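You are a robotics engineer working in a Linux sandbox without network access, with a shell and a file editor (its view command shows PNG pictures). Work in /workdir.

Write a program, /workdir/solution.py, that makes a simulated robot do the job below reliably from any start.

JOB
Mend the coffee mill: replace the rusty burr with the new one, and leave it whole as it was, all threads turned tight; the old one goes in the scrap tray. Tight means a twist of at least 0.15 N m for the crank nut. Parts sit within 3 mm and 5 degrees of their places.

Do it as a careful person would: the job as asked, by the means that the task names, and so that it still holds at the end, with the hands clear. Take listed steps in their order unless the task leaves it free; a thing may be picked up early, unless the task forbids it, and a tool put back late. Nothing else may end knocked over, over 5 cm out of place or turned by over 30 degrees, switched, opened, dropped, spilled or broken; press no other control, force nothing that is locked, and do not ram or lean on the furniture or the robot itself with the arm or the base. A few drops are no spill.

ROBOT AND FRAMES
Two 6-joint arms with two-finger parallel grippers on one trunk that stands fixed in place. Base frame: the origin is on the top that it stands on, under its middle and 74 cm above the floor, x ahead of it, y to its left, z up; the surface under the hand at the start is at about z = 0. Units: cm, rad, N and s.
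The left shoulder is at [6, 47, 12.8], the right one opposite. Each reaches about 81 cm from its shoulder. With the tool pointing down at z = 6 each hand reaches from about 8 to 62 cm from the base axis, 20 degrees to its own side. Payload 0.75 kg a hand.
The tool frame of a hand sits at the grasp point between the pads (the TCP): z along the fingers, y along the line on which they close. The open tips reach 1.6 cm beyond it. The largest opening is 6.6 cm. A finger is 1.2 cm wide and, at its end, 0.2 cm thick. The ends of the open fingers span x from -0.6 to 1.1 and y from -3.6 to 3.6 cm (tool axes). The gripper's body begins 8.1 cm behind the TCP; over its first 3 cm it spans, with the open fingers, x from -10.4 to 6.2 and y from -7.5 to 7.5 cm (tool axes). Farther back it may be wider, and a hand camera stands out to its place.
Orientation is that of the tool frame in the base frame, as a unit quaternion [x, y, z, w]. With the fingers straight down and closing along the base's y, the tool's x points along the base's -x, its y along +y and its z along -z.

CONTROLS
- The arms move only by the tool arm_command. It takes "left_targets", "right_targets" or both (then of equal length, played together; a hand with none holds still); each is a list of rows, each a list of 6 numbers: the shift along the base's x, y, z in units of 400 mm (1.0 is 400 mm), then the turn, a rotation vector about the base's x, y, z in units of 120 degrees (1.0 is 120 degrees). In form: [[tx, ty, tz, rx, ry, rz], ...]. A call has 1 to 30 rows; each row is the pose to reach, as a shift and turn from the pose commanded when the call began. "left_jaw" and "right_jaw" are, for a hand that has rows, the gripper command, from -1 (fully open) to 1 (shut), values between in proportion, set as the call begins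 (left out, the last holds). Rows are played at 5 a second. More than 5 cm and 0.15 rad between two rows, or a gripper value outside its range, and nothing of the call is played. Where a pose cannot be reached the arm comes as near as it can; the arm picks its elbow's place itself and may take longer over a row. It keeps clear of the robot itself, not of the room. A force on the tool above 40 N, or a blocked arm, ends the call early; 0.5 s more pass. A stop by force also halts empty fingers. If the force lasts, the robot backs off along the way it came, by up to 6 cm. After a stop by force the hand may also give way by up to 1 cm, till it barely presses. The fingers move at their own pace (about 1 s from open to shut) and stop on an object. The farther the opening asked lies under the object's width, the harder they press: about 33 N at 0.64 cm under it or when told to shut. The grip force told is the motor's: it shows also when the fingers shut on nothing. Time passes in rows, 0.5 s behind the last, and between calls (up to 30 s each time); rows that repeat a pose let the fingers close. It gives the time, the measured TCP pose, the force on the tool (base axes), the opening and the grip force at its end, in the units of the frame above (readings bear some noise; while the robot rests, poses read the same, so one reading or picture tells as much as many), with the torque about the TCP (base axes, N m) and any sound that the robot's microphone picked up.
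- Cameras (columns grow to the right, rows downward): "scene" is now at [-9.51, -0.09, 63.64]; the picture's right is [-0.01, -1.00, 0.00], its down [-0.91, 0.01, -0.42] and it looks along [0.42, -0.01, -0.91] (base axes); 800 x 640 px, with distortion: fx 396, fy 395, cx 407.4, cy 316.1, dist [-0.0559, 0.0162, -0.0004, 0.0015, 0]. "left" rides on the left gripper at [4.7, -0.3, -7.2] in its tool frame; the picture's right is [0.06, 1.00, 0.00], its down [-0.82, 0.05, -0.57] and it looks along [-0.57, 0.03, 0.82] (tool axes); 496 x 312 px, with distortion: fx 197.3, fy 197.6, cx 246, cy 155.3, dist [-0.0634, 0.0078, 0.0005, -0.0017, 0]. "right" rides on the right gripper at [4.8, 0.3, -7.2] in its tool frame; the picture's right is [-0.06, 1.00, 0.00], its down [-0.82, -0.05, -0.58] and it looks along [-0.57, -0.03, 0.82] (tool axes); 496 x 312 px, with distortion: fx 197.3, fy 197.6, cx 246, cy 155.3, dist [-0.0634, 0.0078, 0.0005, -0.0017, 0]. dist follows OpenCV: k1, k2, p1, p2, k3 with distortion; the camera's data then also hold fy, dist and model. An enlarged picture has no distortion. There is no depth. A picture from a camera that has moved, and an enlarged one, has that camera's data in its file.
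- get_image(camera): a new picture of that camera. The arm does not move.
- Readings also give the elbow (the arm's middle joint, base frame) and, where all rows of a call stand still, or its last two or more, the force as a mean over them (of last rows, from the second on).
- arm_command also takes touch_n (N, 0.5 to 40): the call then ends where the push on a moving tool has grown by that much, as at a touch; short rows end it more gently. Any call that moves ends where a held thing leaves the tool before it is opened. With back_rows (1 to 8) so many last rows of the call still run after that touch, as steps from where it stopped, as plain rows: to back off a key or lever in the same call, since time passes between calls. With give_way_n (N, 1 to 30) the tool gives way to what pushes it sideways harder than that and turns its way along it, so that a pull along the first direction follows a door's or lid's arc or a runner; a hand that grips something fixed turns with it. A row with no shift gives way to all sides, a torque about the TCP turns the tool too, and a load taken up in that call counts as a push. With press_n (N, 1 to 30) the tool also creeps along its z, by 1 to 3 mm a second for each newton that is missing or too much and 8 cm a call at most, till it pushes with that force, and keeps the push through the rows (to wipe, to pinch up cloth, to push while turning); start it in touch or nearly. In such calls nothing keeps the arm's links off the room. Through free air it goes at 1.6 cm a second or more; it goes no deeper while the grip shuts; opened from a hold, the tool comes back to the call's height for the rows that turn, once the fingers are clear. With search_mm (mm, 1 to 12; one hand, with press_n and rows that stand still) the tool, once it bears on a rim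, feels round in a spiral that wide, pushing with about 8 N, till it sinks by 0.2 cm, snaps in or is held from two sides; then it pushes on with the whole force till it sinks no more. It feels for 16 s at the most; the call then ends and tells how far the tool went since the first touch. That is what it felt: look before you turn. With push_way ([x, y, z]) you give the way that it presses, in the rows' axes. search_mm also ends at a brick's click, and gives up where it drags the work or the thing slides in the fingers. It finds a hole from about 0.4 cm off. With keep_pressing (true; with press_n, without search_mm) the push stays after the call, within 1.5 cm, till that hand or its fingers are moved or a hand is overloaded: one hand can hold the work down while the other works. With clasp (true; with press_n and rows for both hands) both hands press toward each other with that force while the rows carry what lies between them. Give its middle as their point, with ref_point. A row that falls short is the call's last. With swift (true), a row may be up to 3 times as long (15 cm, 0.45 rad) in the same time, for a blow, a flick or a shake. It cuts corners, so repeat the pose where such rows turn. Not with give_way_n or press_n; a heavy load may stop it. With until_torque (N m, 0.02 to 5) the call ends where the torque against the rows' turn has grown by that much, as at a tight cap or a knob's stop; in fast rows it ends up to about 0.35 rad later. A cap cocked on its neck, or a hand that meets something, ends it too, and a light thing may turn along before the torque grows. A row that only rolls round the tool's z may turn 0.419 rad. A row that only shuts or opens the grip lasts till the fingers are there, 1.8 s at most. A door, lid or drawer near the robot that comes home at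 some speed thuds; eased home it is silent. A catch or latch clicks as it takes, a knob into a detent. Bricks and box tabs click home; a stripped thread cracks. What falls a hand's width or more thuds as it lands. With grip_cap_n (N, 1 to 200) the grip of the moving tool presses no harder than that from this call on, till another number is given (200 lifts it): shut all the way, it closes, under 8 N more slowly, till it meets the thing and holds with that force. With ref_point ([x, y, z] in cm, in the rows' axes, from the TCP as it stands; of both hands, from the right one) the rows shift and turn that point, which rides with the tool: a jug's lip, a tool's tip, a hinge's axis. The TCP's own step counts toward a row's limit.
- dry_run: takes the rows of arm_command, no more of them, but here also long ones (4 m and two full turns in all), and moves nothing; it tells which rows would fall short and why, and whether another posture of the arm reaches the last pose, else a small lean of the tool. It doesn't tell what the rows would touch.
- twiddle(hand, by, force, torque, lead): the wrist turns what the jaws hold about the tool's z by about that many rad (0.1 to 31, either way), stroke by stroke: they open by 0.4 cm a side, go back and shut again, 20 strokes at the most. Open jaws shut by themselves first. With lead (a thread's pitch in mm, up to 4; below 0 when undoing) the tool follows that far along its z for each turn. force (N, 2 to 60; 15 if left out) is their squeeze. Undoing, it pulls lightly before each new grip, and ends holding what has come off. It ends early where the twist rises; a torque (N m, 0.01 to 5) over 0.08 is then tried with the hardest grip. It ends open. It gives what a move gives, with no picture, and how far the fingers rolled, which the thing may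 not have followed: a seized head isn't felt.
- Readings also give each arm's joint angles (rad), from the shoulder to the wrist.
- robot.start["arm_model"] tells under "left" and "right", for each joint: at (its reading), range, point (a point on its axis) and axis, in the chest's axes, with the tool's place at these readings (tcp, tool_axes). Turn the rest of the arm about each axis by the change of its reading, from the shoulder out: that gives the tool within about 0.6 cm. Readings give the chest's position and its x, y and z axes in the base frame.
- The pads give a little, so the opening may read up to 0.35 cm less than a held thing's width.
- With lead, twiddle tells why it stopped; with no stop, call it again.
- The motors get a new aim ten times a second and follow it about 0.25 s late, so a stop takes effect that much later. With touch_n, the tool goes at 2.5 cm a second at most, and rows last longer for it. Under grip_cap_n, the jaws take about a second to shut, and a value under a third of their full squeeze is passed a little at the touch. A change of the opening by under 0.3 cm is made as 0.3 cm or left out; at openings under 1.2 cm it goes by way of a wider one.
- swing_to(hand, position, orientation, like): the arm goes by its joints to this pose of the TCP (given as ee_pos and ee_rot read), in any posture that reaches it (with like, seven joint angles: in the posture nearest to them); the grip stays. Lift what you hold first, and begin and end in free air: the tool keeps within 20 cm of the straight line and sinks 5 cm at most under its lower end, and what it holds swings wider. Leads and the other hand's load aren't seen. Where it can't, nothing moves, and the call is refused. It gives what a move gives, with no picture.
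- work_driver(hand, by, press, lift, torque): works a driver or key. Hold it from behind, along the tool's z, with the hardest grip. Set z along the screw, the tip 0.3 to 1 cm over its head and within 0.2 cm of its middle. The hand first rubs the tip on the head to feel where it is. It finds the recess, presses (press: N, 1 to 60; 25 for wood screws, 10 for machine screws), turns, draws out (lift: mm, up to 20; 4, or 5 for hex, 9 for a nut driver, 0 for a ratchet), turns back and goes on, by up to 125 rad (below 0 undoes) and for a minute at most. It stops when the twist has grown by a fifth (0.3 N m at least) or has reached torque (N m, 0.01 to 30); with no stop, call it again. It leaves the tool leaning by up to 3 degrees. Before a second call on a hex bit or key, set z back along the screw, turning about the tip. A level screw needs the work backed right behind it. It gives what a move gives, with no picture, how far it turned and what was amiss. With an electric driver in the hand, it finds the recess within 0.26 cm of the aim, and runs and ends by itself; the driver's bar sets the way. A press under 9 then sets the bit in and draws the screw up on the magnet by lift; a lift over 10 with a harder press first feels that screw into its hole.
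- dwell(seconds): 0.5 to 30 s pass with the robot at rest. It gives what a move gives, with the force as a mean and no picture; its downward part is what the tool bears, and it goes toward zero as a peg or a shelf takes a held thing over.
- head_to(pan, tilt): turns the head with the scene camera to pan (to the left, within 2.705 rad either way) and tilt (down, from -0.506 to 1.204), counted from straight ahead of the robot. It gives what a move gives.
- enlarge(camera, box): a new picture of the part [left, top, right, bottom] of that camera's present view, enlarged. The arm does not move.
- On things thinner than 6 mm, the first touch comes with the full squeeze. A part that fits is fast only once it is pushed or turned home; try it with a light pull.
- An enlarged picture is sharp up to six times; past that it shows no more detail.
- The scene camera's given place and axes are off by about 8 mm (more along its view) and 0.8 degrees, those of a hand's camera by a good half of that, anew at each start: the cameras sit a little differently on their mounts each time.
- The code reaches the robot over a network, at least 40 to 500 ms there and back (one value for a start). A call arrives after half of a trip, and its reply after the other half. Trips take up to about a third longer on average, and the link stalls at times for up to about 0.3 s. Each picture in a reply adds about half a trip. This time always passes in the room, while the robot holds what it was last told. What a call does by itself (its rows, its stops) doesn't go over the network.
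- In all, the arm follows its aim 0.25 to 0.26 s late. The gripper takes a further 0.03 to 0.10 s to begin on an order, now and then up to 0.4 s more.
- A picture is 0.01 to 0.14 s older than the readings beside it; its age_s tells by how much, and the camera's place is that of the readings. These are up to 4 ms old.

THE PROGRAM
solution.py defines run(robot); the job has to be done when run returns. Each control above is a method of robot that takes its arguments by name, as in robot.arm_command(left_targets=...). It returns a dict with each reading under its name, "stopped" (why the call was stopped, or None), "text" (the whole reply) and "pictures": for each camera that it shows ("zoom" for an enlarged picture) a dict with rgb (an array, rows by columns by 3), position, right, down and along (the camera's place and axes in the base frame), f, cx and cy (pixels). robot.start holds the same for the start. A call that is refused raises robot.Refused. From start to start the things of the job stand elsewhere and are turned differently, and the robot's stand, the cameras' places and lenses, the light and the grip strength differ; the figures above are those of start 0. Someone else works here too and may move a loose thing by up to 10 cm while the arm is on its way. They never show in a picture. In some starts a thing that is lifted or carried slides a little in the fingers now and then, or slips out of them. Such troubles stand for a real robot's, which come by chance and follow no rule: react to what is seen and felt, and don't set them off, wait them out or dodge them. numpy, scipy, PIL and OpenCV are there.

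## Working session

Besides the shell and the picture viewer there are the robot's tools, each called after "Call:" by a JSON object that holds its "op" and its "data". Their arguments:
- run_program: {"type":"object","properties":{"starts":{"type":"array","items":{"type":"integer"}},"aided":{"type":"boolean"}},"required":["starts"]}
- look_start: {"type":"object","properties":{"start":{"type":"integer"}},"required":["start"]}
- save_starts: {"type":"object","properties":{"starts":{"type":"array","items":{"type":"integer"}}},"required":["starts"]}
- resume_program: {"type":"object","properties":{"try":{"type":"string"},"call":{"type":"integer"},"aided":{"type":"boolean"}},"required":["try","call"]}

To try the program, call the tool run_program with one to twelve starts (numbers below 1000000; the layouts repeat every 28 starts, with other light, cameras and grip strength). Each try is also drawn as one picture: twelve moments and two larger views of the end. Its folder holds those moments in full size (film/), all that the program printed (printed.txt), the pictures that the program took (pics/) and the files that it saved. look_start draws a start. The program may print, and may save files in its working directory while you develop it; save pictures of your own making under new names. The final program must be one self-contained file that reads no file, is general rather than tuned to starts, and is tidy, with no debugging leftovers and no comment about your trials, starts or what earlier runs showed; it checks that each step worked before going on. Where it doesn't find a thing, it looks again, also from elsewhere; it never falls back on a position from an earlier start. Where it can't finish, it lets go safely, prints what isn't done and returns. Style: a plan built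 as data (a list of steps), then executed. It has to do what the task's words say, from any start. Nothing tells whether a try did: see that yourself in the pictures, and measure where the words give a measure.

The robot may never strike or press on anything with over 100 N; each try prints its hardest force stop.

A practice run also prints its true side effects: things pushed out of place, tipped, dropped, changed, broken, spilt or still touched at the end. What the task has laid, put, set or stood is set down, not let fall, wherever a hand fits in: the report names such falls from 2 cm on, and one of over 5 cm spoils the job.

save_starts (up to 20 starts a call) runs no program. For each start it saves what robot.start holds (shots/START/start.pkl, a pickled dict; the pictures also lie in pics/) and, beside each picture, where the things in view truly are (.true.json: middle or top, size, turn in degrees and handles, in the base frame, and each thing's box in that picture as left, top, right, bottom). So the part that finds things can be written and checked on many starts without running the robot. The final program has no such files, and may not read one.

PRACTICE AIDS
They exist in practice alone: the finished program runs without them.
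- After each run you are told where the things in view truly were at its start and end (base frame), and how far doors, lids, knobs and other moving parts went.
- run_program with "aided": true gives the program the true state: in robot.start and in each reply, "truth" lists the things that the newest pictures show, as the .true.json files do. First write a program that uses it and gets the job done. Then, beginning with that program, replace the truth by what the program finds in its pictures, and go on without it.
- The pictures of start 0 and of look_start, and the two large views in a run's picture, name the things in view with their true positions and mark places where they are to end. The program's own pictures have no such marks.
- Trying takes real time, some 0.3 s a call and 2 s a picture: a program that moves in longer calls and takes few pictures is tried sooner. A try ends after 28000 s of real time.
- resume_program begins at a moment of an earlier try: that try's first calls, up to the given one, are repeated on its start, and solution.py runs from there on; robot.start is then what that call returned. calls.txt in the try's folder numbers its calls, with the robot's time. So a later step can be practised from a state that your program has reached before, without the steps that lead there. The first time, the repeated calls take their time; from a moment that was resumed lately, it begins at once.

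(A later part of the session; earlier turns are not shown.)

```bash
cd /workdir && cat models.py
```

```text
# ---------------------------------------------------------------- shapes (cm)

PLATE_Z = 7.27
TIP_Z = 17.14
KNOB_REACH = 4.6
DOWN = rigid(turn=(0, np.pi, 0))


def finger_outline(tool, opening):
    edges = (((0.918, 0.272, 1.367), (1.4, 1.281, -1.0), 25),
             ((-1.736, 0.452, -3.0), (-0.093, -0.003, 1.533), 30),
             ((0.053, -0.002, 1.535), (0.736, 0.005, 1.543), 8))
    curves = []
    for a, b, count in edges:
        a, b = np.add(a, (0, opening / 2, 0)), np.add(b, (0, opening / 2, 0))
        curves += [line("dark", tool, a, b, count), line("dark", tool, b * (1, -1, 1), a * (1, -1, 1), count)]
    return curves


def cover_fingers(shot, tool, opening):
    finger = np.array([(0.88, 0, 1.55), (0.92, 0.27, 1.37), (1.8, 2.2, -3),
                       (-0.09, 0, 1.53), (-1.74, 0.45, -3), (-1.74, 2.5, -3)])
    for side in (1, -1):
        shot.cover(carry(tool, (finger + (0, opening / 2, 0)) * (1, side, 1)))


def body_outline(mill, hopper):
    """The mill's two plates against the work top."""
    eye, bevel, curves = inv(mill)[:3, 3], 0.25, []
    for half, low, high, other_z, other_half in ((5.99, 6.43, PLATE_Z, 0.3, 6.75), (6.61, 0, 1.0, 7.0, 6.15)):
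        for quarter in range(4):
            side = mill @ placed((0, 0, 0), quarter * np.pi / 2)
            z = low + bevel if inv(side)[0, 3] > half else high - bevel
            edge = line("teal", side, (half - bevel, half - 0.3, z), (half - bevel, 0.3 - half, z), 40, swell=bevel)
            sight = carry(inv(mill), edge.points) - eye
            sight = sight[:, :2] / sight[:, 2:]
            edge.seen = np.abs(eye[:2] + sight * (other_z - eye[2])).max(axis=1) > other_half
            if hopper:
                edge.seen &= np.linalg.norm(eye[:2] + sight * (12.6 - eye[2]), axis=1) > 4.55
            curves.append(edge)
    return curves


def tip_outline(mill):
    """The threaded end of the spindle."""
    return [circle("any", mill, 0.298, TIP_Z, 24), circle("any", mill, 0.395, 16.98, 24, -1),
            *flanks("any", mill, 0.395, 15.9, 16.98, 8)]


def teeth(kind, pose, count, inner, outer, z, near_side=False, **options):
    """An edge of a toothed disc, all round or only where its side faces the camera."""
    a = np.arange(1, 2 * count + 2) * np.pi / count
    corners = np.column_stack([np.cos(a), np.sin(a)]) * np.where(np.arange(len(a)) % 2, inner, outer)[:, None]
    runs = np.repeat(corners[:-1] - corners[1:], 2, axis=0)
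    points = np.repeat(corners[1:], 2, axis=0) + runs * np.tile([0.3, 0.7], 2 * count)[:, None]
    eye = inv(pose)[:2, 3] - points
    seen = eye[:, 1] * runs[:, 0] > eye[:, 0] * runs[:, 1] if near_side else True
    return Curve(kind, carry(pose, np.insert(points, 2, z, axis=1)), unit(runs) @ pose[:3, :2].T, seen, **options)


def bore(pose, z):
    return [circle("any", pose, 0.572, z, 32), circle("any", pose, 0.452, z - 0.12, 24, weight=0.5)]


def rim(pose):
    return [circle("brass", pose, 4.295, 5.52, 80, -1, swell=0.08), circle("any", pose, 4.295, 4.6, 80, 1, swell=0.08)]


def nut_outline(pose):
    return [circle("any", pose, 1.204, 1.7, 48, 1), circle("any", pose, 1.246, 1.68, 48, -1),
            circle("any", pose, 0.444, 1.7, 32), circle("any", pose, 1.23, 0.03, 48, 1, weight=0.5)]


def crank_outline(pose):
    knob = pose @ rigid((0, KNOB_REACH, 0))
    return [circle("any", pose, 1.178, 1.39, 48), circle("any", pose, 1.19, 0.0, 48, 1, weight=0.5), *bore(pose, 1.4),
            line("any", pose, (0.63, 3.4, 0.6), (0.63, 1.4, 0.6), 12),
            line("any", pose, (-0.63, 1.4, 0.6), (-0.63, 3.4, 0.6), 12),
            circle("warm", knob, 1.1, 2.32, 32, -1, False), circle("any", knob, 0.7, 3.06, 24, 0, False, weight=0.5)]


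def ring_outline(pose):
    return [teeth("any", pose, 12, 1.642, 1.904, 0.98), teeth("dark", pose, 12, 1.642, 1.904, 0.015, True), *bore(pose, 1.0)]


def sleeve_outline(pose):
    return [circle("any", pose, 0.9, 1.78, 48), circle("any", pose, 0.89, 0.0, 48, 1), *bore(pose, 1.8),
            *flanks("any", pose, 0.9, 0.1, 1.7, 6)]


def hopper_outline(pose):
    curves = [circle("any", pose, 0.867, 4.39, 32), circle("any", pose, 2.04, 2.54, 48), *bore(pose, 4.4), *rim(pose)]
    for third in (1, 3, 5):
        spoke = pose @ placed((0, 0, 3.77), third * np.pi / 3)
        curves += [line("any", spoke, (1.1, 0.18, 0), (2.8, 0.18, 0), 10), line("any", spoke, (2.8, -0.18, 0), (1.1, -0.18, 0), 10)]
    return curves


def burr_outline(pose):
    return [circle("any", pose, 0.886, 2.97, 48), circle("any", pose, 1.855, 0.0, 64, 1), *bore(pose, 3.0)]


class Part:
    """A piece of the mill. Its frame lies at the foot of its bore; place is that frame as last known."""

    def __init__(self, name, outline, colour, seat, height, width, radius, grip, period=None):
        self.name, self.outline, self.colour, self.period = name, outline, colour, period
        self.seat, self.height, self.width, self.radius, self.grip = seat, height, width, radius, grip
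        self.place = None

    def face(self):
        """Points on its upper face."""
        a = np.arange(10) * np.pi / 5
        radius = (0.57 + self.width / 2 * 0.92) / 2
        return np.column_stack([radius * np.cos(a), radius * np.sin(a), np.full(10, self.height)])

    def hull(self):
        a = np.arange(16) * np.pi / 8
        top = 5.6 if self.radius > 4 else self.height
        return np.array([(self.radius * np.cos(t), self.radius * np.sin(t), z) for t in a for z in (0, top)])


def make_parts():
    """By name: outline, colour; the height of its foot on the mill, its hub's height and width, its
    radius, the TCP's height over its foot in a grip, and the turn after which it looks the same."""
    return {row[0]: Part(*row) for row in (
        ("nut", nut_outline, is_brass, 15.87, 1.7, 2.5, 1.3, 1.9),
        ("crank", crank_outline, is_steel, 14.47, 1.4, 2.4, 1.2, 1.85, 2 * np.pi),
        ("ring", ring_outline, is_dark, 13.47, 1.0, 3.8, 1.9, 1.72, np.pi / 6),
        ("sleeve", sleeve_outline, is_steel, 11.67, 1.8, 1.8, 0.9, 2.05),
        ("hopper", hopper_outline, is_brass, PLATE_Z, 4.4, 1.8, 4.4, 5.2, 2 * np.pi / 3),
        ("rusty burr", burr_outline, is_rust, PLATE_Z, 3.0, 1.8, 1.9, 3.75),
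        ("new burr", burr_outline, is_steel, PLATE_Z, 3.0, 1.8, 1.9, 3.75))}


# ---------------------------------------------------------------- finding things

CELL = 0.4
MAP = np.stack(np.meshgrid(np.arange(-6, 50, CELL), np.arange(-56, 56, CELL), indexing="ij"), axis=-1)


def refine(shot, outline, guess, pivot, doubt, start=None, reaches=(5, 3, 2, 2)):
    """Fits a pose in the camera's frame. doubt is the covariance of the guess's nudge."""
    root = np.linalg.cholesky(doubt)
    start = None if start is None else np.linalg.solve(root, start)
    fit = Fit(lambda u: [(shot, c) for c in outline(nudged(guess, root @ u, pivot))], np.ones(6), start, reaches)
    fit.nudge, fit.doubt = root @ fit.x, root @ np.linalg.inv(fit.info) @ root.T
    fit.pose = nudged(guess, fit.nudge, pivot)
    return fit


def peaks(points, scores, apart, count):
    """The indices of the best points that lie apart from each other."""
    scores, found = scores.copy(), []
    while len(found) < count and scores.max() > 0:
        found.append(int(np.argmax(scores)))
        scores[np.linalg.norm(points - points[found[-1]], axis=1) < apart] = 0
    return found


def colour_scores(shot, part, pose, shifts):
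    uv = shot.project(carry(pose, part.face())[:, None] + shifts)
    seen = shot.within(uv)
    return np.sum(part.colour(shot.colours(uv)) * seen, axis=0) / np.maximum(seen.sum(axis=0), 5)


def find_part(shot, part, guess, reach, spread, turn=0.0):
    """The best fit of the part within reach (x, y, z) and turn of a guess in the camera's frame, or None."""
    pixel = np.linalg.norm(carry(guess, (0, 0, part.height))) / shot.f
    shifts = grid((reach[0], 1.5 * pixel), (reach[1], 1.5 * pixel), (reach[2], 0.12))
    likeness = np.concatenate([colour_scores(shot, part, guess, some @ guess[:3, :3].T)
                               for some in np.array_split(shifts, len(shifts) // 20000 + 1)])
    best = np.argsort(-likeness)[:30000]
    shifts = shifts[best[likeness[best] > 0.3]]
    if not len(shifts):
        return None
    round_edges = [c for c in part.outline(guess) if not part.period or c.round]
    scores = shift_scores(shot, round_edges, shifts @ guess[:3, :3].T)
    yaws = grid((min(turn, part.period / 2), 0.05))[:, 0] if part.period else [0.0]
    near, fits = grid((2 * pixel, pixel), (2 * pixel, pixel), (0, 1)), []
    for index in peaks(shifts, scores, 0.3, 3):
        tries = []
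        for yaw in yaws:
            pose = guess @ placed(shifts[index], yaw)
            score = shift_scores(shot, part.outline(pose), near @ guess[:3, :3].T)
            tries.append((score.max(), rigid(guess[:3, :3] @ near[np.argmax(score)]) @ pose))
        pose = max(tries, key=lambda t: t[0])[1]
        start = np.r_[0, 0, shifts[index, 2], 0, 0, 0]
        fit = refine(shot, part.outline, pose @ rigid(-start[:3]), part.height, np.diag(np.square(spread)), start, (3, 2, 2))
        fit.likeness = colour_scores(shot, part, fit.pose, np.zeros((1, 3)))[0]
        fits.append(fit)
    return max(fits, key=lambda f: f.support)


def fit_mount(shot, opening, given):
    """The true pose of a hand's camera in its tool frame, from the outline of the fingers."""
    def mount(x):
        return rigid(x[:3]) @ given @ rigid(turn=x[3:])

    shifts = grid((1.2, 0.06), (1.2, 0.06), (0, 1))
    shift = shifts[np.argmax(shift_scores(shot, finger_outline(inv(given), opening), shifts, 3))]
    fit = Fit(lambda x: [(shot, c) for c in finger_outline(inv(mount(x)), opening)],
              [0.4] * 3 + [0.006] * 3, np.r_[-given[:3, :3] @ shift, 0, 0, 0], (14, 10, 8, 5, 3, 2, 2))
    return mount(fit.x), fit


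def find_mill(shot, outline, guess, doubt):
    """Fits the mill, searching as far round the guess as its doubt asks."""
    sigma, start, reaches = np.sqrt(np.diag(doubt)), None, (6, 4, 3, 2, 2)
    if sigma[:2].max() > 0.3:
        step, tries = 4 * np.linalg.norm(carry(guess, (0, 0, PLATE_Z))) / shot.f, []
        shifts = grid((min(3.5 * sigma[0], 12), step), (min(3.5 * sigma[1], 12), step), (0, 1))
        for yaw in grid((3 * sigma[5], 0.06))[:, 0]:
            curves = [c.thinned(4) for c in outline(guess @ placed((0, 0, 0), yaw)) if len(c.points) >= 40]
            scores = shift_scores(shot, curves, shifts @ guess[:3, :3].T, 5)
            tries.append((scores.max(), np.r_[shifts[np.argmax(scores)], 0, 0, yaw]))
        start, reaches = max(tries, key=lambda t: t[0])[1], (14, 10, 8, 6, 4, 3, 2, 2)
    return refine(shot, outline, guess, 12, doubt, start, reaches)


def top_view(shot, z):
    """The colours of the picture on the cells of the map, taken to lie at height z."""
    uv = shot.project(carry(inv(shot.pose), np.dstack([MAP, np.full(MAP.shape[:2], z)])))
    return shot.colours(uv) * shot.within(uv)[..., None]


def largest_patch(mask):
    """The middle and the area of the largest patch of map cells."""
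    count, labels = cv2.connectedComponents(np.uint8(mask))
    if count < 2:
        return None, 0.0
    cells = MAP[labels == np.argmax(np.bincount(labels.ravel())[1:]) + 1]
    return np.array(cv2.minAreaRect(np.float32(cells))[0]), len(cells) * CELL ** 2


def mill_in_scene(shot):
    """The mill's place from its teal plate and brass hopper, or None."""
    colours = top_view(shot, PLATE_Z)
    teal = cv2.GaussianBlur(is_teal(colours), (0, 0), 4 / CELL)
    brass = cv2.GaussianBlur(is_brass(top_view(shot, 12.9)), (0, 0), 3 / CELL)
    guess = inv(shot.pose) @ rigid((*MAP.reshape(-1, 2)[np.argmax(teal * brass)], 0))
    fit = find_mill(shot, lambda mill: body_outline(mill, True) + rim(mill @ rigid((0, 0, PLATE_Z))), guess,
                    np.diag(np.square([2, 2, 0.5, 0.015, 0.015, 0.25])))
    mill = shot.pose @ fit.pose
    return placed(carry(mill, (0, 0, 8)) * (1, 1, 0), yaw_of(mill)) if fit.share > 0.4 else None


def tray_in_scene(shot):
    """The middle of the red scrap tray, or None."""
    red = cv2.morphologyEx(np.uint8(is_red(top_view(shot, 2.0)) > 0.5), cv2.MORPH_CLOSE, np.ones((5, 5)))
    middle, area = largest_patch(red)
    return middle if area > 90 else None


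def bare_cells(shot):
    """Where the picture shows bare work top, and where it shows the robot or nothing."""
    colours = cv2.blur(top_view(shot, 0), (2, 2))
    bare = (light(colours) > 0.4) & (np.abs(warmth(colours)) < 0.22) & (greenness(colours) > -0.11)
    return bare, light(colours) < 0.38
```

```bash
cd /workdir && cat arm.py
```

```text
# ---------------------------------------------------------------- the arms

JOINTS = [0, 1, 3, 4, 5, 6]
ARM_LENGTH = 59.0
HAND_LENGTH = 20.0


class Mishap(Exception):
    """Something did not go as expected."""


def between(a, b, pace, turn_pace, least=1):
    """Evenly spaced poses after a, up to b."""
    step = gap(b, a)
    count = max(least, int(np.ceil(max(np.linalg.norm(step[:3]) / pace, np.linalg.norm(step[3:]) / turn_pace))))
    return [moved(a, step * (i + 1) / count) for i in range(count)]


def upright(point, yaw=0.0):
    """A tool pose with the fingers down; the camera looks from behind towards yaw."""
    return placed(point, yaw) @ DOWN


class Arm:
    """Moves one arm through true poses, allowing for its joints' offsets, sag and friction."""

    def __init__(self, robot, name):
        self.robot, self.name, self.side = robot, name, 1 if name == "left" else -1
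        self.model = robot.start["arm_model"][name]
        self.chest = rigid(robot.start["chest position"])
        self.shoulder = carry(self.chest, self.model["point"][1])
        self.offsets, self.trim, self.way = np.zeros(6), np.zeros(6), np.zeros(6)
        self.note(robot.start)
        self.sync()

    def note(self, reply):
        self.last, key = reply, self.name + "_"
        self.read = rigid(reply[key + "ee_pos"], Rotation.from_quat(reply[key + "ee_rot"]).as_rotvec())
        self.angles = np.array(reply[key + "joint angles"])[JOINTS]
        self.opening = reply[key + "opening"]
        return reply

    def chain(self, angles):
        """The tool's pose at these angles, and how it shifts and turns for one rad of each joint."""
        pose, axes, points = self.chest, [], []
        for i, angle in zip(JOINTS, angles):
            axis, point = unit(np.array(self.model["axis"][i])), np.array(self.model["point"][i])
            axes.append(pose[:3, :3] @ axis)
            points.append(carry(pose, point))
            pose = pose @ rigid(point, axis * (angle - self.model["at"][i])) @ rigid(-point)
        pose = pose @ rigid(self.model["tcp"], Rotation.from_matrix(np.transpose(self.model["tool_axes"])).as_rotvec())
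        return pose, np.vstack([np.cross(axes, pose[:3, 3] - points).T, np.transpose(axes)])

    def bias(self, angles, offsets):
        """What takes a pose as it is read to the true one."""
        return self.chain(angles + offsets)[0] @ inv(self.chain(angles)[0])

    @property
    def pose(self):
        return self.bias(self.angles, self.offsets) @ self.read

    def in_range(self, yaw):
        """The same yaw, counted within the wrist's range."""
        middle = -self.side * 1.2
        return middle + wrap(yaw - middle)

    def yaw(self, pose):
        return self.in_range(yaw_of(pose @ DOWN))

    def ceiling(self, point):
        """How high the TCP gets over this point with the fingers down."""
        room = ARM_LENGTH ** 2 - np.sum((point[:2] - self.shoulder[:2]) ** 2)
        return self.shoulder[2] - HAND_LENGTH + np.sqrt(max(room, 0))

    def lead(self, slopes, way):
        """How far each joint's aim must lie from it, to move that way against weight and friction."""
        reach = np.linalg.norm(slopes[:2, 0])
        middle = np.array([0, -0.52 * reach, -5, 0, 0, 0])
        friction = np.array([2.5, 2 + 0.42 * reach, 6, 2.5, 5, 3.5])
        return (middle + friction * way) / 1000 + self.trim

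    def sync(self):
        """Makes the commanded pose a known one."""
        slopes = self.chain(self.angles)[1]
        aim = moved(self.read, slopes @ self.lead(slopes, 0))
        self.note(self.robot.swing_to(hand=self.name, position=aim[:3, 3].tolist(),
                                      orientation=Rotation.from_matrix(aim[:3, :3]).as_quat().tolist(),
                                      like=self.last[self.name + "_joint angles"]))
        self.aim = aim

    def command(self, steps, opening=None, **options):
        """Plays shifts and turns from the commanded pose; tells whether all were played."""
        if opening is not None:
            options[self.name + "_jaw"] = float(np.clip(1 - opening / 3.3, -1, 1))
        options[self.name + "_targets"] = (np.array(steps) / np.repeat([40, np.radians(120)], 3)).tolist()
        stopped = self.note(self.robot.arm_command(**options))["stopped"]
        self.aim = self.read.copy() if stopped else moved(self.aim, steps[-1])
        if stopped and not ("until_torque" in options and "torque" in stopped):
            raise Mishap(stopped)
        return not stopped

    def follow(self, path, rest=True, **options):
        """Moves through true poses, one a row. With rest, each joint ends in the middle of its friction."""
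        angles, mark, aims = self.angles, self.angles, [self.aim]
        residue = gap(self.read, self.chain(angles)[0])
        for pose in path:
            for _ in range(2):
                read = inv(self.bias(angles, self.offsets)) @ pose
                end, slopes = self.chain(angles)
                angles = angles + np.clip(np.linalg.solve(slopes, gap(read, end) - residue), -0.3, 0.3)
            turned = np.abs(angles - mark) > 0.003
            self.way = np.where(turned, np.sign(angles - mark), self.way)
            mark = np.where(turned, angles, mark)
            aims += between(aims[-1], moved(read, slopes @ self.lead(slopes, self.way)), 4.9, 0.145)
        aims = aims[1:] + aims[-1:]
        if rest:
            self.way = np.zeros(6)
            aims.append(moved(read, slopes @ self.lead(slopes, 0)))
        while aims:
            turns = np.abs([self.yaw(aim) - self.yaw(self.aim) for aim in aims[:30]])
            count = int(np.argmax(turns > 2.8)) or len(turns)
            self.command([gap(aim, self.aim) for aim in aims[:count]], **options)
            aims = aims[count:]

    def line(self, a, b, pace):
        """Poses after a, up to b, turning the way that the wrist allows."""
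        turn = self.yaw(b) - self.yaw(a)
        unturned = moved(b, np.r_[0, 0, 0, 0, 0, -turn])
        poses = between(a, unturned, pace, 0.12, max(1, int(np.ceil(abs(turn) / 0.125))))
        return [moved(pose, np.r_[0, 0, 0, 0, 0, turn * (i + 1) / len(poses)]) for i, pose in enumerate(poses)]

    def go(self, *poses, pace=3.0, **options):
        path = [self.pose]
        for pose in poses:
            path += self.line(path[-1], pose, pace)
        self.follow(path[1:], **options)

    def settle(self, goal, within, tries=6):
        """Comes at the goal again and again, every joint moving, till it is within so much of it."""
        for count in range(tries):
            miss, slopes = gap(goal, self.pose), self.chain(self.angles)[1]
            if np.linalg.norm(miss[:2]) < within and abs(miss[2]) < 2.5 * within:
                return
            if count:
                self.trim += 0.25 * np.linalg.solve(slopes, np.clip(miss, -0.2, 0.2))
            back = moved(goal, -slopes @ [0.010, 0, 0.02, 0.012, -0.025, 0.012])
            self.follow([*between(self.pose, back, 3, 0.12), back, *between(back, goal, 9, 9, 3)])

    def roll(self, angle, rise=0.0, pace=0.3, **options):
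        """Turns the last joint alone, anticlockwise as seen from above."""
        count = int(np.ceil(abs(angle) / pace))
        whole = np.r_[0, 0, rise, -self.aim[:3, 2] * angle]
        return self.command([whole * min(i + 1, count) / count for i in range(count + 1)], **options)

    def jaws(self, opening, **options):
        self.command(np.zeros((2, 6)), opening=opening, **options)


class Hand(Arm):
    """An arm with its camera. Each sight of the mill improves the joint offsets and the mill's place."""

    def __init__(self, robot, name, mill):
        pic = robot.start["pictures"][name]
        shot = Shot(pic)
        self.given = inv(rigid(robot.start[name + "_ee_pos"], Rotation.from_quat(robot.start[name + "_ee_rot"]).as_rotvec())) @ shot.pose
        super().__init__(robot, name)
        self.mount = fit_mount(shot, self.opening, self.given)[0]
        self.full = [0, 0, *shot.size.tolist()]
        u, v = shot.project(carry(inv(self.mount), (-2.5, 0, 0)))
        v = min(v, shot.size[1])
        self.near = np.clip(np.round([u - 0.8 * shot.f, v - 1.0 * shot.f, u + 0.8 * shot.f, v]), 0, self.full[2:] * 2).tolist()
        self.mill, self.stand = mill, np.r_[mill[:2, 3], yaw_of(mill)]
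        self.doubt = np.diag(np.square([0.015, 0.015, 0.02, 0.035, 0.035, 0.035, 0.8, 0.8, 0.025]))
        self.part = self.hold = None

    def look(self, wide=False):
        """A picture from the hand, with the camera's true pose."""
        shot = Shot(self.robot.enlarge(camera=self.name, box=self.full if wide else self.near)["pictures"]["zoom"])
        self.read = shot.pose @ inv(self.given)
        shot.pose = self.pose @ self.mount
        cover_fingers(shot, inv(self.mount), self.opening)
        return shot

    def sight(self, shot, outline, shifted=False):
        """Fits the mill in a picture just taken; tells whether it was there."""
        def seen(state):
            camera = self.bias(self.angles, state[:6]) @ self.read @ self.mount
            return inv(camera) @ placed((*state[6:8], 0), state[8]) @ rigid((0, 0, 12))

        state = np.r_[self.offsets, self.stand]
        doubt = self.doubt + np.diag(np.square([0.0004] * 6 + ([4, 4, 0.25] if shifted else [0.04, 0.04, 0.004])))
        middle = seen(state)
        slopes = np.column_stack([gap(inv(middle) @ seen(state + 1e-4 * e), np.eye(4)) / 1e-4 for e in np.eye(9)])
        prior = slopes @ doubt @ slopes.T + np.diag(np.square([0.03] * 3 + [0.002] * 3))
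        fit = find_mill(shot, outline, middle @ rigid((0, 0, -12)), prior)
        if fit.share < 0.5 or fit.support < 40:
            return False
        gain = doubt @ slopes.T @ inv(prior)
        self.offsets, self.stand = np.split(state + gain @ fit.nudge, [6])
        self.doubt = doubt - gain @ (prior - fit.doubt) @ gain.T
        shot.pose = self.pose @ self.mount
        mill = shot.pose @ fit.pose
        self.mill = placed(carry(mill, (0, 0, 15)) - (0, 0, 15), yaw_of(mill))
        return True

    def travel(self, goal, **options):
        """Goes up, across and down to the goal, high over the mill where the way leads near it."""
        start, hang = self.pose, self.hold[2, 3] if self.part else 1.6
        across = self.line(start, goal, 3.0)
        near = min(np.linalg.norm(pose[:2, 3] - self.mill[:2, 3]) for pose in [start, *across]) < 13.5
        level = hang + (TIP_Z + 1.8 if near else 7.0)
        path = [start.copy(), *across]
        for pose in path:
            pose[2, 3] = min(max(pose[2, 3], level), self.ceiling(pose[:3, 3]))
        self.follow([*between(start, path[0], 3, 0.12), *path[1:], *between(path[-1], goal, 3, 0.12)], **options)
```

```bash
cd /workdir && cat job.py
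```

```text
# ---------------------------------------------------------------- the job

PLAN = [
    ("survey", "new burr"),
    ("unscrew", "nut"),
    ("park", "nut"),
    ("park", "crank"),
    ("park", "ring"),
    ("park", "sleeve"),
    ("park", "hopper"),
    ("scrap", "rusty burr"),
    ("install", "new burr"),
    ("install", "hopper"),
    ("install", "sleeve"),
    ("install", "ring"),
    ("install", "crank"),
    ("install", "nut"),
    ("tighten", "nut"),
]

PITCH = 0.12
THREAD = 0.75
STROKE = np.radians(240)
GRIP = 15


class Job:
    def __init__(self, robot):
        self.robot, self.parts = robot, make_parts()
        self.stack = [self.parts[name] for name in ("rusty burr", "hopper", "sleeve", "ring", "crank", "nut")]
        scene = Shot(robot.start["pictures"]["scene"])
        self.scene_mill = mill_in_scene(scene)
        self.bare = bare_cells(scene)[0]
        self.left, self.right = (Hand(robot, name, self.scene_mill) for name in ("left", "right"))
        self.worker = self.left if self.scene_mill[1, 3] > 2.5 else self.right
        self.rise, self.home_yaw = 0.0, {}

    def other(self, hand):
        return self.left if hand is self.right else self.right

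    # ---- looking

    def mill_outline(self, mill):
        curves = body_outline(mill, self.parts["hopper"] in self.stack)
        if self.parts["hopper"] in self.stack:
            curves += [c.weighed(0.4) for c in rim(mill @ rigid((0, 0, PLATE_Z)))]
        if self.parts["nut"] not in self.stack:
            curves += tip_outline(mill)
        elif self.rise == 0:
            curves += nut_outline(mill @ rigid((0, 0, self.parts["nut"].seat)))[:3]
        return curves

    def sight(self, hand, wide=False):
        """Looks at the mill from where the hand is."""
        shot = hand.look(wide)
        if hand.part:
            self.check_hold(hand, shot)
            shot.cover(carry(inv(hand.mount) @ hand.hold, hand.part.hull()))
        if hand.sight(shot, self.mill_outline) or hand.sight(shot, self.mill_outline, shifted=True):
            return shot
        raise Mishap("the mill is not where it was")

    def view_mill(self, hand, yaw=0.0, height=21.5, back=1.5, **options):
        """Goes over the mill and looks at it, once more if it has been moved."""
        for _ in range(3):
            was = hand.mill
            hand.travel(hand.mill @ upright((0, 0, height), yaw) @ rigid((back, 0, 0)), **options)
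            shot = self.sight(hand)
            if np.linalg.norm(gap(hand.mill, was)[:2]) < 1.5:
                break
        return shot

    def see_on_spindle(self, hand, shot, part, lift=0.0, play=0.25):
        """The part's pose on the spindle, or None."""
        turn = np.pi if part.name not in self.home_yaw else 0.4
        guess = hand.mill @ placed((0, 0, part.seat + lift), self.home_yaw.get(part.name, 0))
        lean = 0.05 if part.name == "crank" else 0.01
        fit = find_part(shot, part, inv(shot.pose) @ guess, (0.1, 0.1, play), [0.05, 0.05, 0.3, lean, lean, 0.1], turn)
        return shot.pose @ fit.pose if fit and fit.share > 0.4 else None

    def see_on_top(self, shot, part, point, reach):
        """The pose of the part, standing within reach of a point, or None."""
        guess = placed(point, 0 if part.place is None else yaw_of(part.place))
        fit = find_part(shot, part, inv(shot.pose) @ guess, (reach, reach, 0), [0.3, 0.3, 0.25, 0.01, 0.01, 0.1], np.pi)
        return shot.pose @ fit.pose if fit and fit.share > 0.55 and fit.support > 30 else None

    def scene_shift(self, hand):
        """What takes a place in the scene camera's pictures to the same place for this hand."""
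        return np.r_[hand.mill[:2, 3] - self.scene_mill[:2, 3], 0]

    def scene_tile(self, middle, reach):
        """An enlarged scene picture of the work top round a point."""
        scene = Shot(self.robot.start["pictures"]["scene"])
        uv = scene.project(carry(inv(scene.pose), grid((reach, reach), (reach, reach), (0, 1)) + middle))
        box = np.clip(np.r_[uv.min(axis=0), uv.max(axis=0)].round(), 0, np.tile(scene.size, 2))
        return Shot(self.robot.enlarge(camera="scene", box=box.tolist())["pictures"]["zoom"])

    def search(self, part):
        """Looks for a part all over the work top."""
        for hand in (self.left, self.right):
            self.rest(hand)
        for middle in ((24, -34, 0), (24, 0, 0), (24, 34, 0)):
            place = self.see_on_top(self.scene_tile(middle, 19), part, middle, 19)
            if place is not None:
                place[2, 3] = 0.2
                return place
        raise Mishap(f"the {part.name} is not to be seen")

    def locate(self, hand, part):
        """Brings the open hand over a loose part and finds its place; None if it is out of reach."""
        for _ in range(4):
            if part.place is None:
                part.place = self.search(part)
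            if hand.ceiling(part.place[:3, 3]) < part.grip + 4:
                return None
            self.rest(self.other(hand))
            was = part.place
            hand.travel(raised(self.grasp(hand, part), 5.5), opening=part.width + 1.6)
            part.place = self.see_on_top(hand.look(), part, was[:3, 3], 3)
            if part.place is None:
                hand.travel(raised(hand.pose, 8))
                part.place = self.see_on_top(hand.look(wide=True), part, was[:3, 3], 13)
            elif np.linalg.norm(gap(part.place, was)[:2]) < 1.5:
                return part.place
        raise Mishap(f"the {part.name} is not to be found")

    def check_hold(self, hand, shot):
        """Finds how the part sits in the fingers."""
        part = hand.part
        if abs(hand.opening - part.width) > 0.45:
            raise Mishap(f"the {part.name} is not in the fingers")
        fit = find_part(shot, part, inv(hand.mount) @ hand.hold, (0.5, 0.5, 0.36), [0.3, 0.3, 0.2, 0.025, 0.025, 0.1], 0.2)
        if fit is None or fit.share < 0.4:
            raise Mishap(f"the {part.name} sits badly in the fingers")
        hand.hold = hand.mount @ fit.pose

    # ---- handling

    def rest(self, hand):
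        """Takes an empty hand out of the way."""
        goal = upright((24, 33 * hand.side, 27))
        if np.linalg.norm(gap(hand.pose, goal)[:3]) > 3:
            hand.travel(goal)

    def grasp(self, hand, part, yaw=0.0):
        """The tool's pose for gripping the part, turned as near to yaw as the part allows."""
        if part.name == "crank":
            yaw = yaw_of(part.place) - hand.side * np.pi / 2
        elif part.period:
            yaw += wrap(yaw_of(part.place) - yaw, part.period)
        return upright(part.place[:3, 3] + (0, 0, part.grip), yaw) @ rigid((-0.15, 0, 0))

    def shut(self, hand, part, force=GRIP):
        hand.jaws(0, grip_cap_n=force)
        dbg("shut", hand)
        if abs(hand.opening - part.width) > 0.3:
            raise Mishap(f"the fingers missed the {part.name}")

    def grip(self, hand, part):
        """Comes down on a part from over it and takes hold."""
        goal = self.grasp(hand, part)
        hand.go(raised(goal, 2.0))
        hand.settle(raised(goal, 2.0), 0.12)
        hand.go(goal, pace=0.7)
        dbg("at", hand, goal)
        if np.linalg.norm(gap(goal, hand.pose)[:3]) > 0.5:
            raise Mishap(f"the fingers do not get round the {part.name}")
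        before = hand.pose
        self.shut(hand, part)
        place = part.place.copy() if part.period else placed(part.place[:3, 3], hand.yaw(goal))
        hand.part, hand.hold = part, inv(before) @ place
        hand.hold[1, 3] = 0

    def take_off(self, hand, part):
        """Lifts the uppermost part off the spindle."""
        self.rest(self.other(hand))
        yaw = -hand.side * np.pi / 2 if part.name == "crank" else 0.0
        shot = self.view_mill(hand, yaw, 22.5, opening=part.width + 1.6)
        lift = self.rise if part.name == "nut" else 0.0
        seen = self.see_on_spindle(hand, shot, part, lift)
        if seen is None:
            raise Mishap(f"the {part.name} is not to be seen on the spindle")
        yaw = self.home_yaw.setdefault(part.name, yaw_of(inv(hand.mill) @ seen))
        part.place = hand.mill @ placed((0, 0, part.seat + lift), yaw)
        self.grip(hand, part)
        hand.go(raised(self.grasp(hand, part), TIP_Z + 1.8 - part.place[2, 3]), pace=0.9)
        self.stack.remove(part)
        self.check_hold(hand, hand.look())

    def take(self, hand, part):
        """Gets a part into this hand, passed on by the other one if it is out of reach."""
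        if hand.part is part:
            return
        if part in self.stack and hand is self.worker:
            return self.take_off(hand, part)
        if part in self.stack or self.other(hand).part is part or self.locate(hand, part) is None:
            self.take(self.other(hand), part)
            self.set_down(self.other(hand), self.free_spot(self.other(hand), shared=True))
            part.place = rigid(hand.mill[:3, 3] - self.other(hand).mill[:3, 3]) @ part.place
            if self.locate(hand, part) is None:
                raise Mishap(f"the {part.name} is out of reach")
        self.grip(hand, part)
        hand.go(raised(hand.pose, 3), pace=1.0)
        self.check_hold(hand, hand.look())

    def free_spot(self, hand, shared=False):
        """Where the held part has room, near the mill; shared: within reach of both hands."""
        part, cells = hand.part, MAP + self.scene_shift(hand)[:2]
        bare, hidden = bare_cells(Shot(self.robot.get_image(camera="scene")["pictures"]["scene"]))
        free = cv2.medianBlur(np.uint8(np.where(hidden, self.bare, bare)), 3) > 0
        for each in self.parts.values():
            if each is not part and each not in self.stack and each.place is not None:
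                for point in carry(each.place, [(0, 0, 0), (0, KNOB_REACH * (each.name == "crank"), 0)]):
                    free &= np.linalg.norm(cells - point[:2], axis=-1) > max(each.radius + 0.7, 2.6)
        overhang = -hand.side * KNOB_REACH / 2 * (part.name == "crank")
        room = (part.radius + abs(overhang) + 1.8, max(part.radius + 1.8, part.width / 2 + 3.8))
        clear = distance_transform_edt(free, sampling=CELL / np.array(room))
        cells = cells - (overhang, 0)
        away = cells - hand.mill[:2, 3]
        cost = np.linalg.norm(away, axis=-1) + 60 * np.maximum(1 - clear, 0) + 5 * np.maximum(1.3 - clear, 0)
        cost += 99 * ((np.abs(away[..., 1]) < 14) & (away[..., 0] < 14))
        cost += 99 * ((np.linalg.norm(cells, axis=-1) < 16) | (cells[..., 0] < 5))
        for arm in (hand, self.other(hand)) if shared else (hand,):
            reach = np.linalg.norm(cells - arm.shoulder[:2], axis=-1)
            cost += 3 * np.maximum(reach - 52, 0) + 99 * ((reach > 55.5) | (reach < 20))
        if not shared:
            cost += 12 * (np.abs(cells[..., 1]) < 10)
        dbg("spot", cost.min(), cells.reshape(-1, 2)[np.argmin(cost)], clear.ravel()[np.argmin(cost)])
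        return np.r_[cells.reshape(-1, 2)[np.argmin(cost)], 0]

    def let_go(self, hand):
        hand.jaws(hand.part.width + 1.4)
        hand.part = None

    def set_down(self, hand, point):
        """Stands the held part on a level surface at this point."""
        part = hand.part
        place = placed(point, yaw_of(DOWN @ hand.hold))
        hand.travel(raised(place @ inv(hand.hold), 2.5))
        self.check_hold(hand, hand.look())
        goal = place @ inv(hand.hold)
        hand.go(raised(goal, 0.8), pace=1.0, rest=False)
        hand.go(raised(goal, -0.3), pace=0.3)
        dbg("down", hand, goal)
        self.let_go(hand)
        hand.go(raised(goal, 5.5), pace=1.5)
        part.place = self.see_on_top(hand.look(), part, point, 1.5)

    def thread_on(self, hand):
        """Lowers the held part over the spindle, down to its seat."""
        part = hand.part
        yaw = self.home_yaw.get(part.name, 0.0) if part.period else yaw_of(DOWN @ hand.hold)

        def over(z):
            return hand.mill @ placed((0, 0, z), yaw) @ inv(hand.hold)

        hand.travel(over(TIP_Z + 2.2) @ rigid((-2.2, 0, 0)))
        self.sight(hand)
        hand.go(over(TIP_Z + 0.7))
        hand.settle(over(TIP_Z + 0.7), 0.05)
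        dbg("over", hand, over(TIP_Z + 0.7))
        depth = max(TIP_Z - 0.8, part.seat + 0.6)
        hand.go(over(depth), pace=0.25)
        dbg("in", hand, over(depth))
        self.sight(hand)
        foot = inv(hand.mill) @ hand.pose @ hand.hold
        dbg("foot", foot[:3, 3], np.degrees(foot[:2, 2]))
        if foot[2, 3] > TIP_Z - 0.3:
            hand.go(over(TIP_Z + 2.2), pace=0.5)
            raise Mishap(f"the {part.name} does not go over the spindle")
        if part.name != "nut":
            hand.go(over(part.seat - 0.25), pace=0.5)
            dbg("seat", hand, over(part.seat))

    # ---- the steps

    def survey(self, burr):
        """Each hand looks at the mill from several sides; then the new burr is found."""
        for hand in (self.left, self.right):
            self.rest(hand)
        helper = self.other(self.worker)
        for yaw, back in ((-helper.side * 1.5, -7), (-helper.side * 0.5, -3)):
            helper.travel(helper.mill @ upright((0, 7 * helper.side, 23), yaw))
            self.sight(helper, wide=True)
        self.rest(helper)
        for yaw, height, back in ((0, 25, 2), (-self.worker.side * 1.5, 23, 1), (0, 22, 2)):
            self.view_mill(self.worker, yaw, height, back)
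        self.rest(self.worker)
        self.locate(self.right, burr)

    def stroke_start(self, hand, nut, way):
        """Turns the open fingers to where a stroke that way begins, and finds the nut's height."""
        yaw = -hand.side * np.radians(40) - way * STROKE / 2
        if np.linalg.norm(hand.pose[:3, 3] - carry(hand.mill, (0, 0, nut.seat + nut.grip))) > 2:
            self.rest(self.other(hand))
            self.view_mill(hand, yaw, 22, opening=4.2)
        else:
            hand.roll(yaw - hand.yaw(hand.pose), pace=0.4)
        seen = self.see_on_spindle(hand, self.sight(hand), nut, self.rise)
        if seen is None:
            raise Mishap("the nut is not to be seen on the spindle")
        height = seen[2, 3] - hand.mill[2, 3] - nut.seat
        goal = upright(carry(hand.mill, (0, 0, nut.seat + self.rise + nut.grip)), yaw)
        dbg("nut", height, self.rise, gap(goal, hand.pose)[:3])
        if np.linalg.norm(gap(goal, hand.pose)[:3]) > 1:
            hand.go(goal, pace=1.0)
        hand.settle(goal, 0.1)
        return height

    def unscrew(self, nut):
        hand = self.worker
        for _ in range(11):
            self.stroke_start(hand, nut, 1)
            self.shut(hand, nut, 20)
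            hand.roll(STROKE, rise=PITCH * STROKE / (2 * np.pi))
            dbg("turned", hand)
            hand.jaws(4.2)
            self.rise = min(self.rise + 0.075, THREAD)

    def park(self, part):
        self.take(self.worker, part)
        self.set_down(self.worker, self.free_spot(self.worker))

    def scrap(self, part):
        hand = self.left
        self.take(hand, part)
        middle = tray_in_scene(Shot(self.robot.get_image(camera="scene")["pictures"]["scene"]))
        if middle is None:
            raise Mishap("the scrap tray is not to be seen")
        self.set_down(hand, np.r_[middle, 0.4] + self.scene_shift(hand))

    def install(self, part):
        hand = self.worker
        self.take(hand, part)
        self.rest(self.other(hand))
        self.thread_on(hand)
        if part.name == "nut":
            self.stack.append(part)
            return
        self.let_go(hand)
        self.stack.append(part)
        hand.go(raised(hand.pose, 21.5 - hand.pose[2, 3]), pace=2.0)
        seen = self.see_on_spindle(hand, self.sight(hand), part)
        dbg("sits", None if seen is None else (inv(hand.mill) @ seen)[:3, 3] - (0, 0, part.seat))

    def tighten(self, nut):
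        hand = self.worker
        self.let_go(hand)
        for _ in range(16):
            self.stroke_start(hand, nut, -1)
            self.shut(hand, nut, 20)
            free = hand.roll(-STROKE, rise=-0.25, pace=0.2, until_torque=0.2)
            dbg("turned", hand)
            hand.jaws(4.2)
            self.rise = max(self.rise - 0.075, 0.001)
            if not free:
                break
        hand.go(raised(hand.pose, 5))
        self.sight(hand)
        self.rest(hand)

    def recover(self):
        """After a mishap: lets go of what is not well held, and gets the hands into free air."""
        for hand in (self.left, self.right):
            if hand.part and abs(hand.opening - hand.part.width) > 0.45:
                hand.part = None
            if not hand.part:
                hand.jaws(4.2)
                hand.go(raised(hand.pose, max(0, min(22, hand.ceiling(hand.pose[:3, 3])) - hand.pose[2, 3])))

    def do(self, step, name):
        for _ in range(3):
            try:
                getattr(self, step)(self.parts[name])
                return True
            except Mishap as mishap:
                print(f"{step} {name}: {mishap}")
                dbg("MISHAP", step, name, mishap)
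                self.recover()
        return False


def run(robot):
    job = Job(robot)
    for step, name in PLAN:
        if not job.do(step, name):
            print("not done:", step, name)
            return
```

```bash
cd /workdir && cat dev.py && cat lib.py && cat pm.py
```

```text
# ======== development wrapper
import pickle, time, traceback, io, types
np.set_printoptions(precision=2,suppress=True,linewidth=200)
D=types.SimpleNamespace(n=0,calls=0,truth=None,t=0,job=None,pic=None)
NAMES={'nut':'crank nut','crank':'mill crank','ring':'setting ring','sleeve':'spacer sleeve','hopper':'bean hopper','rusty burr':'rusty burr','new burr':'new burr'}
def log(*a):
    with open('log.txt','a') as f: print(*[round(float(x),2) if isinstance(x,(float,np.floating)) else x for x in a],file=f)
def tru(name):
    for t in D.truth or []:
        if t['name']==NAMES.get(name,name) and 'centre' in t: return f"TRUE {t['centre']} y{t['yaw']:.0f} t{t['tilt']} z{t['foot_top_z'][0]}"
    return ''
def dbg(tag,*a):
    if a and isinstance(a[0],Arm):
        s=a[0];r=s.last;k=s.name
        e=f"err={gap(s.pose,a[1])*[1,1,1,57.3,57.3,57.3]}" if len(a)>1 else f"yaw={np.degrees(s.yaw(s.pose)):.0f}"
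        log(f" {tag} {k[0]} c{D.calls} t={D.t:.0f} p={s.pose[:3,3]} {e} F={np.array(r[k+'_wrist_force'])} Tz={r[k+'_torque'][2]} o={s.opening} g={r[k+'_gripper_force']} {r['stopped'] or ''} {r.get('sound') or ''}")
    else: log(' '+tag,*a)
class Spy:
    def __init__(s,robot): s.r=robot;s.start=robot.start;s.Refused=robot.Refused
    def __getattr__(s,k):
        def call(**kw):
            r=getattr(s.r,k)(**kw);D.calls+=1;D.t=r.get('time_s',D.t)
            for l in r['text'].split('\n'):
                if 'sound' in l.lower() or 'heard' in l.lower() or 'short' in l.lower(): log('   TEXT',D.calls,l[:200])
            if r.get('pictures'):
                D.n+=1;p=dict(list(r['pictures'].values())[0]);D.truth=r.get('truth');p.update(truth=D.truth,tag=D.step+' '+kw['camera'][0],t=D.t,calls=[]);D.pic=p;dump()
            return r
        return call
def dump(): pickle.dump(D.pic,open(f'p{D.n:03d}.pkl','wb'))
_find_part=find_part
def find_part(shot,part,guess,*a):
    f=_find_part(shot,part,guess,*a);held=[h for h in (D.job.left,D.job.right) if h.part is part]
    D.pic['calls'].append(dict(kind='held' if held else 'part',part=part.name,guess=guess,args=a,pose=shot.pose,clear=np.packbits(shot.clear),fit=f and f.pose,mount=held[0].mount if held else None));dump()
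    if f is None: log(f'  p{D.n} {part.name} NONE',tru(part.name));return f
    Q=(held[0].mount if held else shot.pose)@f.pose
    log(f"  p{D.n} {'held' if held else 'see'} {part.name} sh={f.share:.2f} su={f.support:.0f} li={f.likeness:.2f} {Q[:3,3]} {np.degrees(np.r_[Q[:2,2],yaw_of(Q)]).round(1)}",tru(part.name))
    return f
_find_mill=find_mill
def find_mill(shot,outline,guess,doubt):
    f=_find_mill(shot,outline,guess,doubt);D.mf=f
    if D.job: D.pic['calls'].append(dict(kind='mill',guess=guess,doubt=doubt,stack=[p.name for p in D.job.stack],rise=D.job.rise,clear=np.packbits(shot.clear),fit=f.pose,pose=shot.pose));dump()
    return f
_sight=Hand.sight
def sight(s,shot,outline,shifted=False):
    ok=_sight(s,shot,outline,shifted);f=D.mf
    log(f"  p{D.n} mill {s.name[0]} {'' if ok else 'FAIL'}{'SHIFTED' if shifted else ''} sh={f.share:.2f} su={f.support:.0f} d={f.nudge*[1,1,1,57.3,57.3,57.3]} at={s.mill[:3,3]} {np.degrees(yaw_of(s.mill)):.1f}",tru('coffee mill'))
    return ok
Hand.sight=sight
class Pk(pickle.Pickler):
    def persistent_id(s,o):
        if isinstance(o,Spy): return 'robot'
        if isinstance(o,(type,types.FunctionType)) and globals().get(getattr(o,'__name__','')) is o and o.__module__==__name__: return o.__name__
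def run(robot):
    spy=Spy(robot);first=0;D.step='init'
    if RESUME:
        u=pickle.Unpickler(open(RESUME,'rb'));u.persistent_load=lambda k:spy if k=='robot' else globals()[k]
        job,first,D.n,D.calls,spy.start=u.load()
    else: job=Job(spy)
    D.job=job
    try:
        for i,(step,name) in list(enumerate(PLAN))[first:LAST]:
            D.step=f'{step} {name}';log(f'STEP {i} {D.step} call={D.calls} t={D.t:.0f} pics={D.n}')
            Pk(open(f's{i}.pkl','wb')).dump((job,i,D.n,D.calls,spy.start))
            if not job.do(step,name): log('GAVE UP');break
        log(f'END call={D.calls} t={D.t:.0f} pics={D.n}',*[np.degrees(h.offsets) for h in (job.left,job.right)])
        Pk(open(f's{i+1}.pkl','wb')).dump((job,i+1,D.n,D.calls,spy.start))
    except Exception: log(traceback.format_exc())
import glob,pickle,os,sys
exec(open('/workdir/core.py').read());exec(open('/workdir/models.py').read());exec(open('/workdir/arm.py').read())
from dbg import draw,save,tru,bundle
from mont import mont
np.set_printoptions(precision=2,suppress=True,linewidth=170)
def pics(*runs):
    out={}
    for r in runs:
        for f in sorted(glob.glob(f'/workdir/runs/{r}*/p[0-9]*.pkl')): out[int(f[-7:-4])]=pickle.load(open(f,'rb'))
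    return out
def camera(p): return p['skew']@Shot(p).pose@inv(p['given'])@p['mount']
def crop(p,uv,r=40,k=5): return cv2.resize(cv2.getRectSubPix(p['rgb'][...,::-1].copy(),(2*r,2*r),(float(round(uv[0])+.5),float(round(uv[1])+.5))),None,fx=k,fy=k,interpolation=cv2.INTER_CUBIC)
def fk(M,q):
    T=np.eye(4)
    for i,a in zip(JOINTS,q):
        pt=np.array(M['point'][i]);T=T@rigid(pt,unit(np.array(M['axis'][i]))*(a-M['at'][i]))@rigid(-pt)
    E=np.eye(4);E[:3,:3]=Rotation.from_matrix(np.array(M['tool_axes']).T).as_matrix();E[:3,3]=M['tcp']
    return rigid([0,0,12.79])@T@E
def ik(M,T,side=-1):
    yaw=np.arctan2(-T[1,0],-T[0,0]);yaw=wrap(yaw+side*1.3)-side*1.3
    q=np.array([1.2,.3,1.3,0,1.6,1.2+side*yaw])
    for i in range(20): q=q+np.linalg.solve(jacobian(M,q),gap(T,fk(M,q)))*(.5 if i<5 else 1)
    return q
def load(run,i): return pickle.load(open(sorted(glob.glob(f'/workdir/runs/{run}'))[-1]+f'/p{i:03d}.pkl','rb'))
def shot_of(p,c):
    s=Shot(p);s.pose=c['pose'];s.clear=np.unpackbits(c['clear'])[:s.clear.size].reshape(s.clear.shape);return s
PARTS=make_parts()
def part_crop(p,c,pose=None,size=330,over=True,m=1.5):
    s=shot_of(p,c);part=PARTS[c['part']];T=pose if pose is not None else c['fit'] if c['fit'] is not None else c['guess']
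    mid=carry(T,(0,2*(part.name=='crank'),part.height/2));r=max(part.radius,3*(part.name=='crank'),1.4)*m*s.f/mid[2]
    f=Fit(lambda x:[(s,k) for k in part.outline(T)],[1],reaches=(2,)) if over else None
    return cv2.resize(draw(s,f,pairs=[],k=max(1,int(round(size/2/r))),crop=(*s.project(mid),r)),(size,size),interpolation=cv2.INTER_AREA)
def mill_outline_of(c):
    def o(mill):
        h='hopper' in c['stack'];cs=body_outline(mill,h)
        if h: cs+=[k.weighed(.4) for k in rim(mill@rigid((0,0,PLATE_Z)))]
        if 'nut' not in c['stack']: cs+=tip_outline(mill)
        elif c['rise']==0: cs+=nut_outline(mill@rigid((0,0,15.87)))[:3]
        return cs
    return o
import sys,pickle,glob,cv2
from mont import mont
run=sorted(glob.glob(f'runs/{sys.argv[1]}*'))[-1];fs={int(f[-7:-4]):f for f in sorted(glob.glob(run+'/p[0-9]*.pkl'))}
idx=eval(sys.argv[2]) if len(sys.argv)>2 and sys.argv[2]!='all' else list(fs)
P=[(i,pickle.load(open(fs[i],'rb'))) for i in idx if i in fs]
w=int(sys.argv[4]) if len(sys.argv)>4 else 496
cv2.imwrite('v/a.png',mont([p['rgb'][...,::-1] for i,p in P],int(sys.argv[3]) if len(sys.argv)>3 else 4,w,[f"{i} {p['tag']}" for i,p in P]))
```

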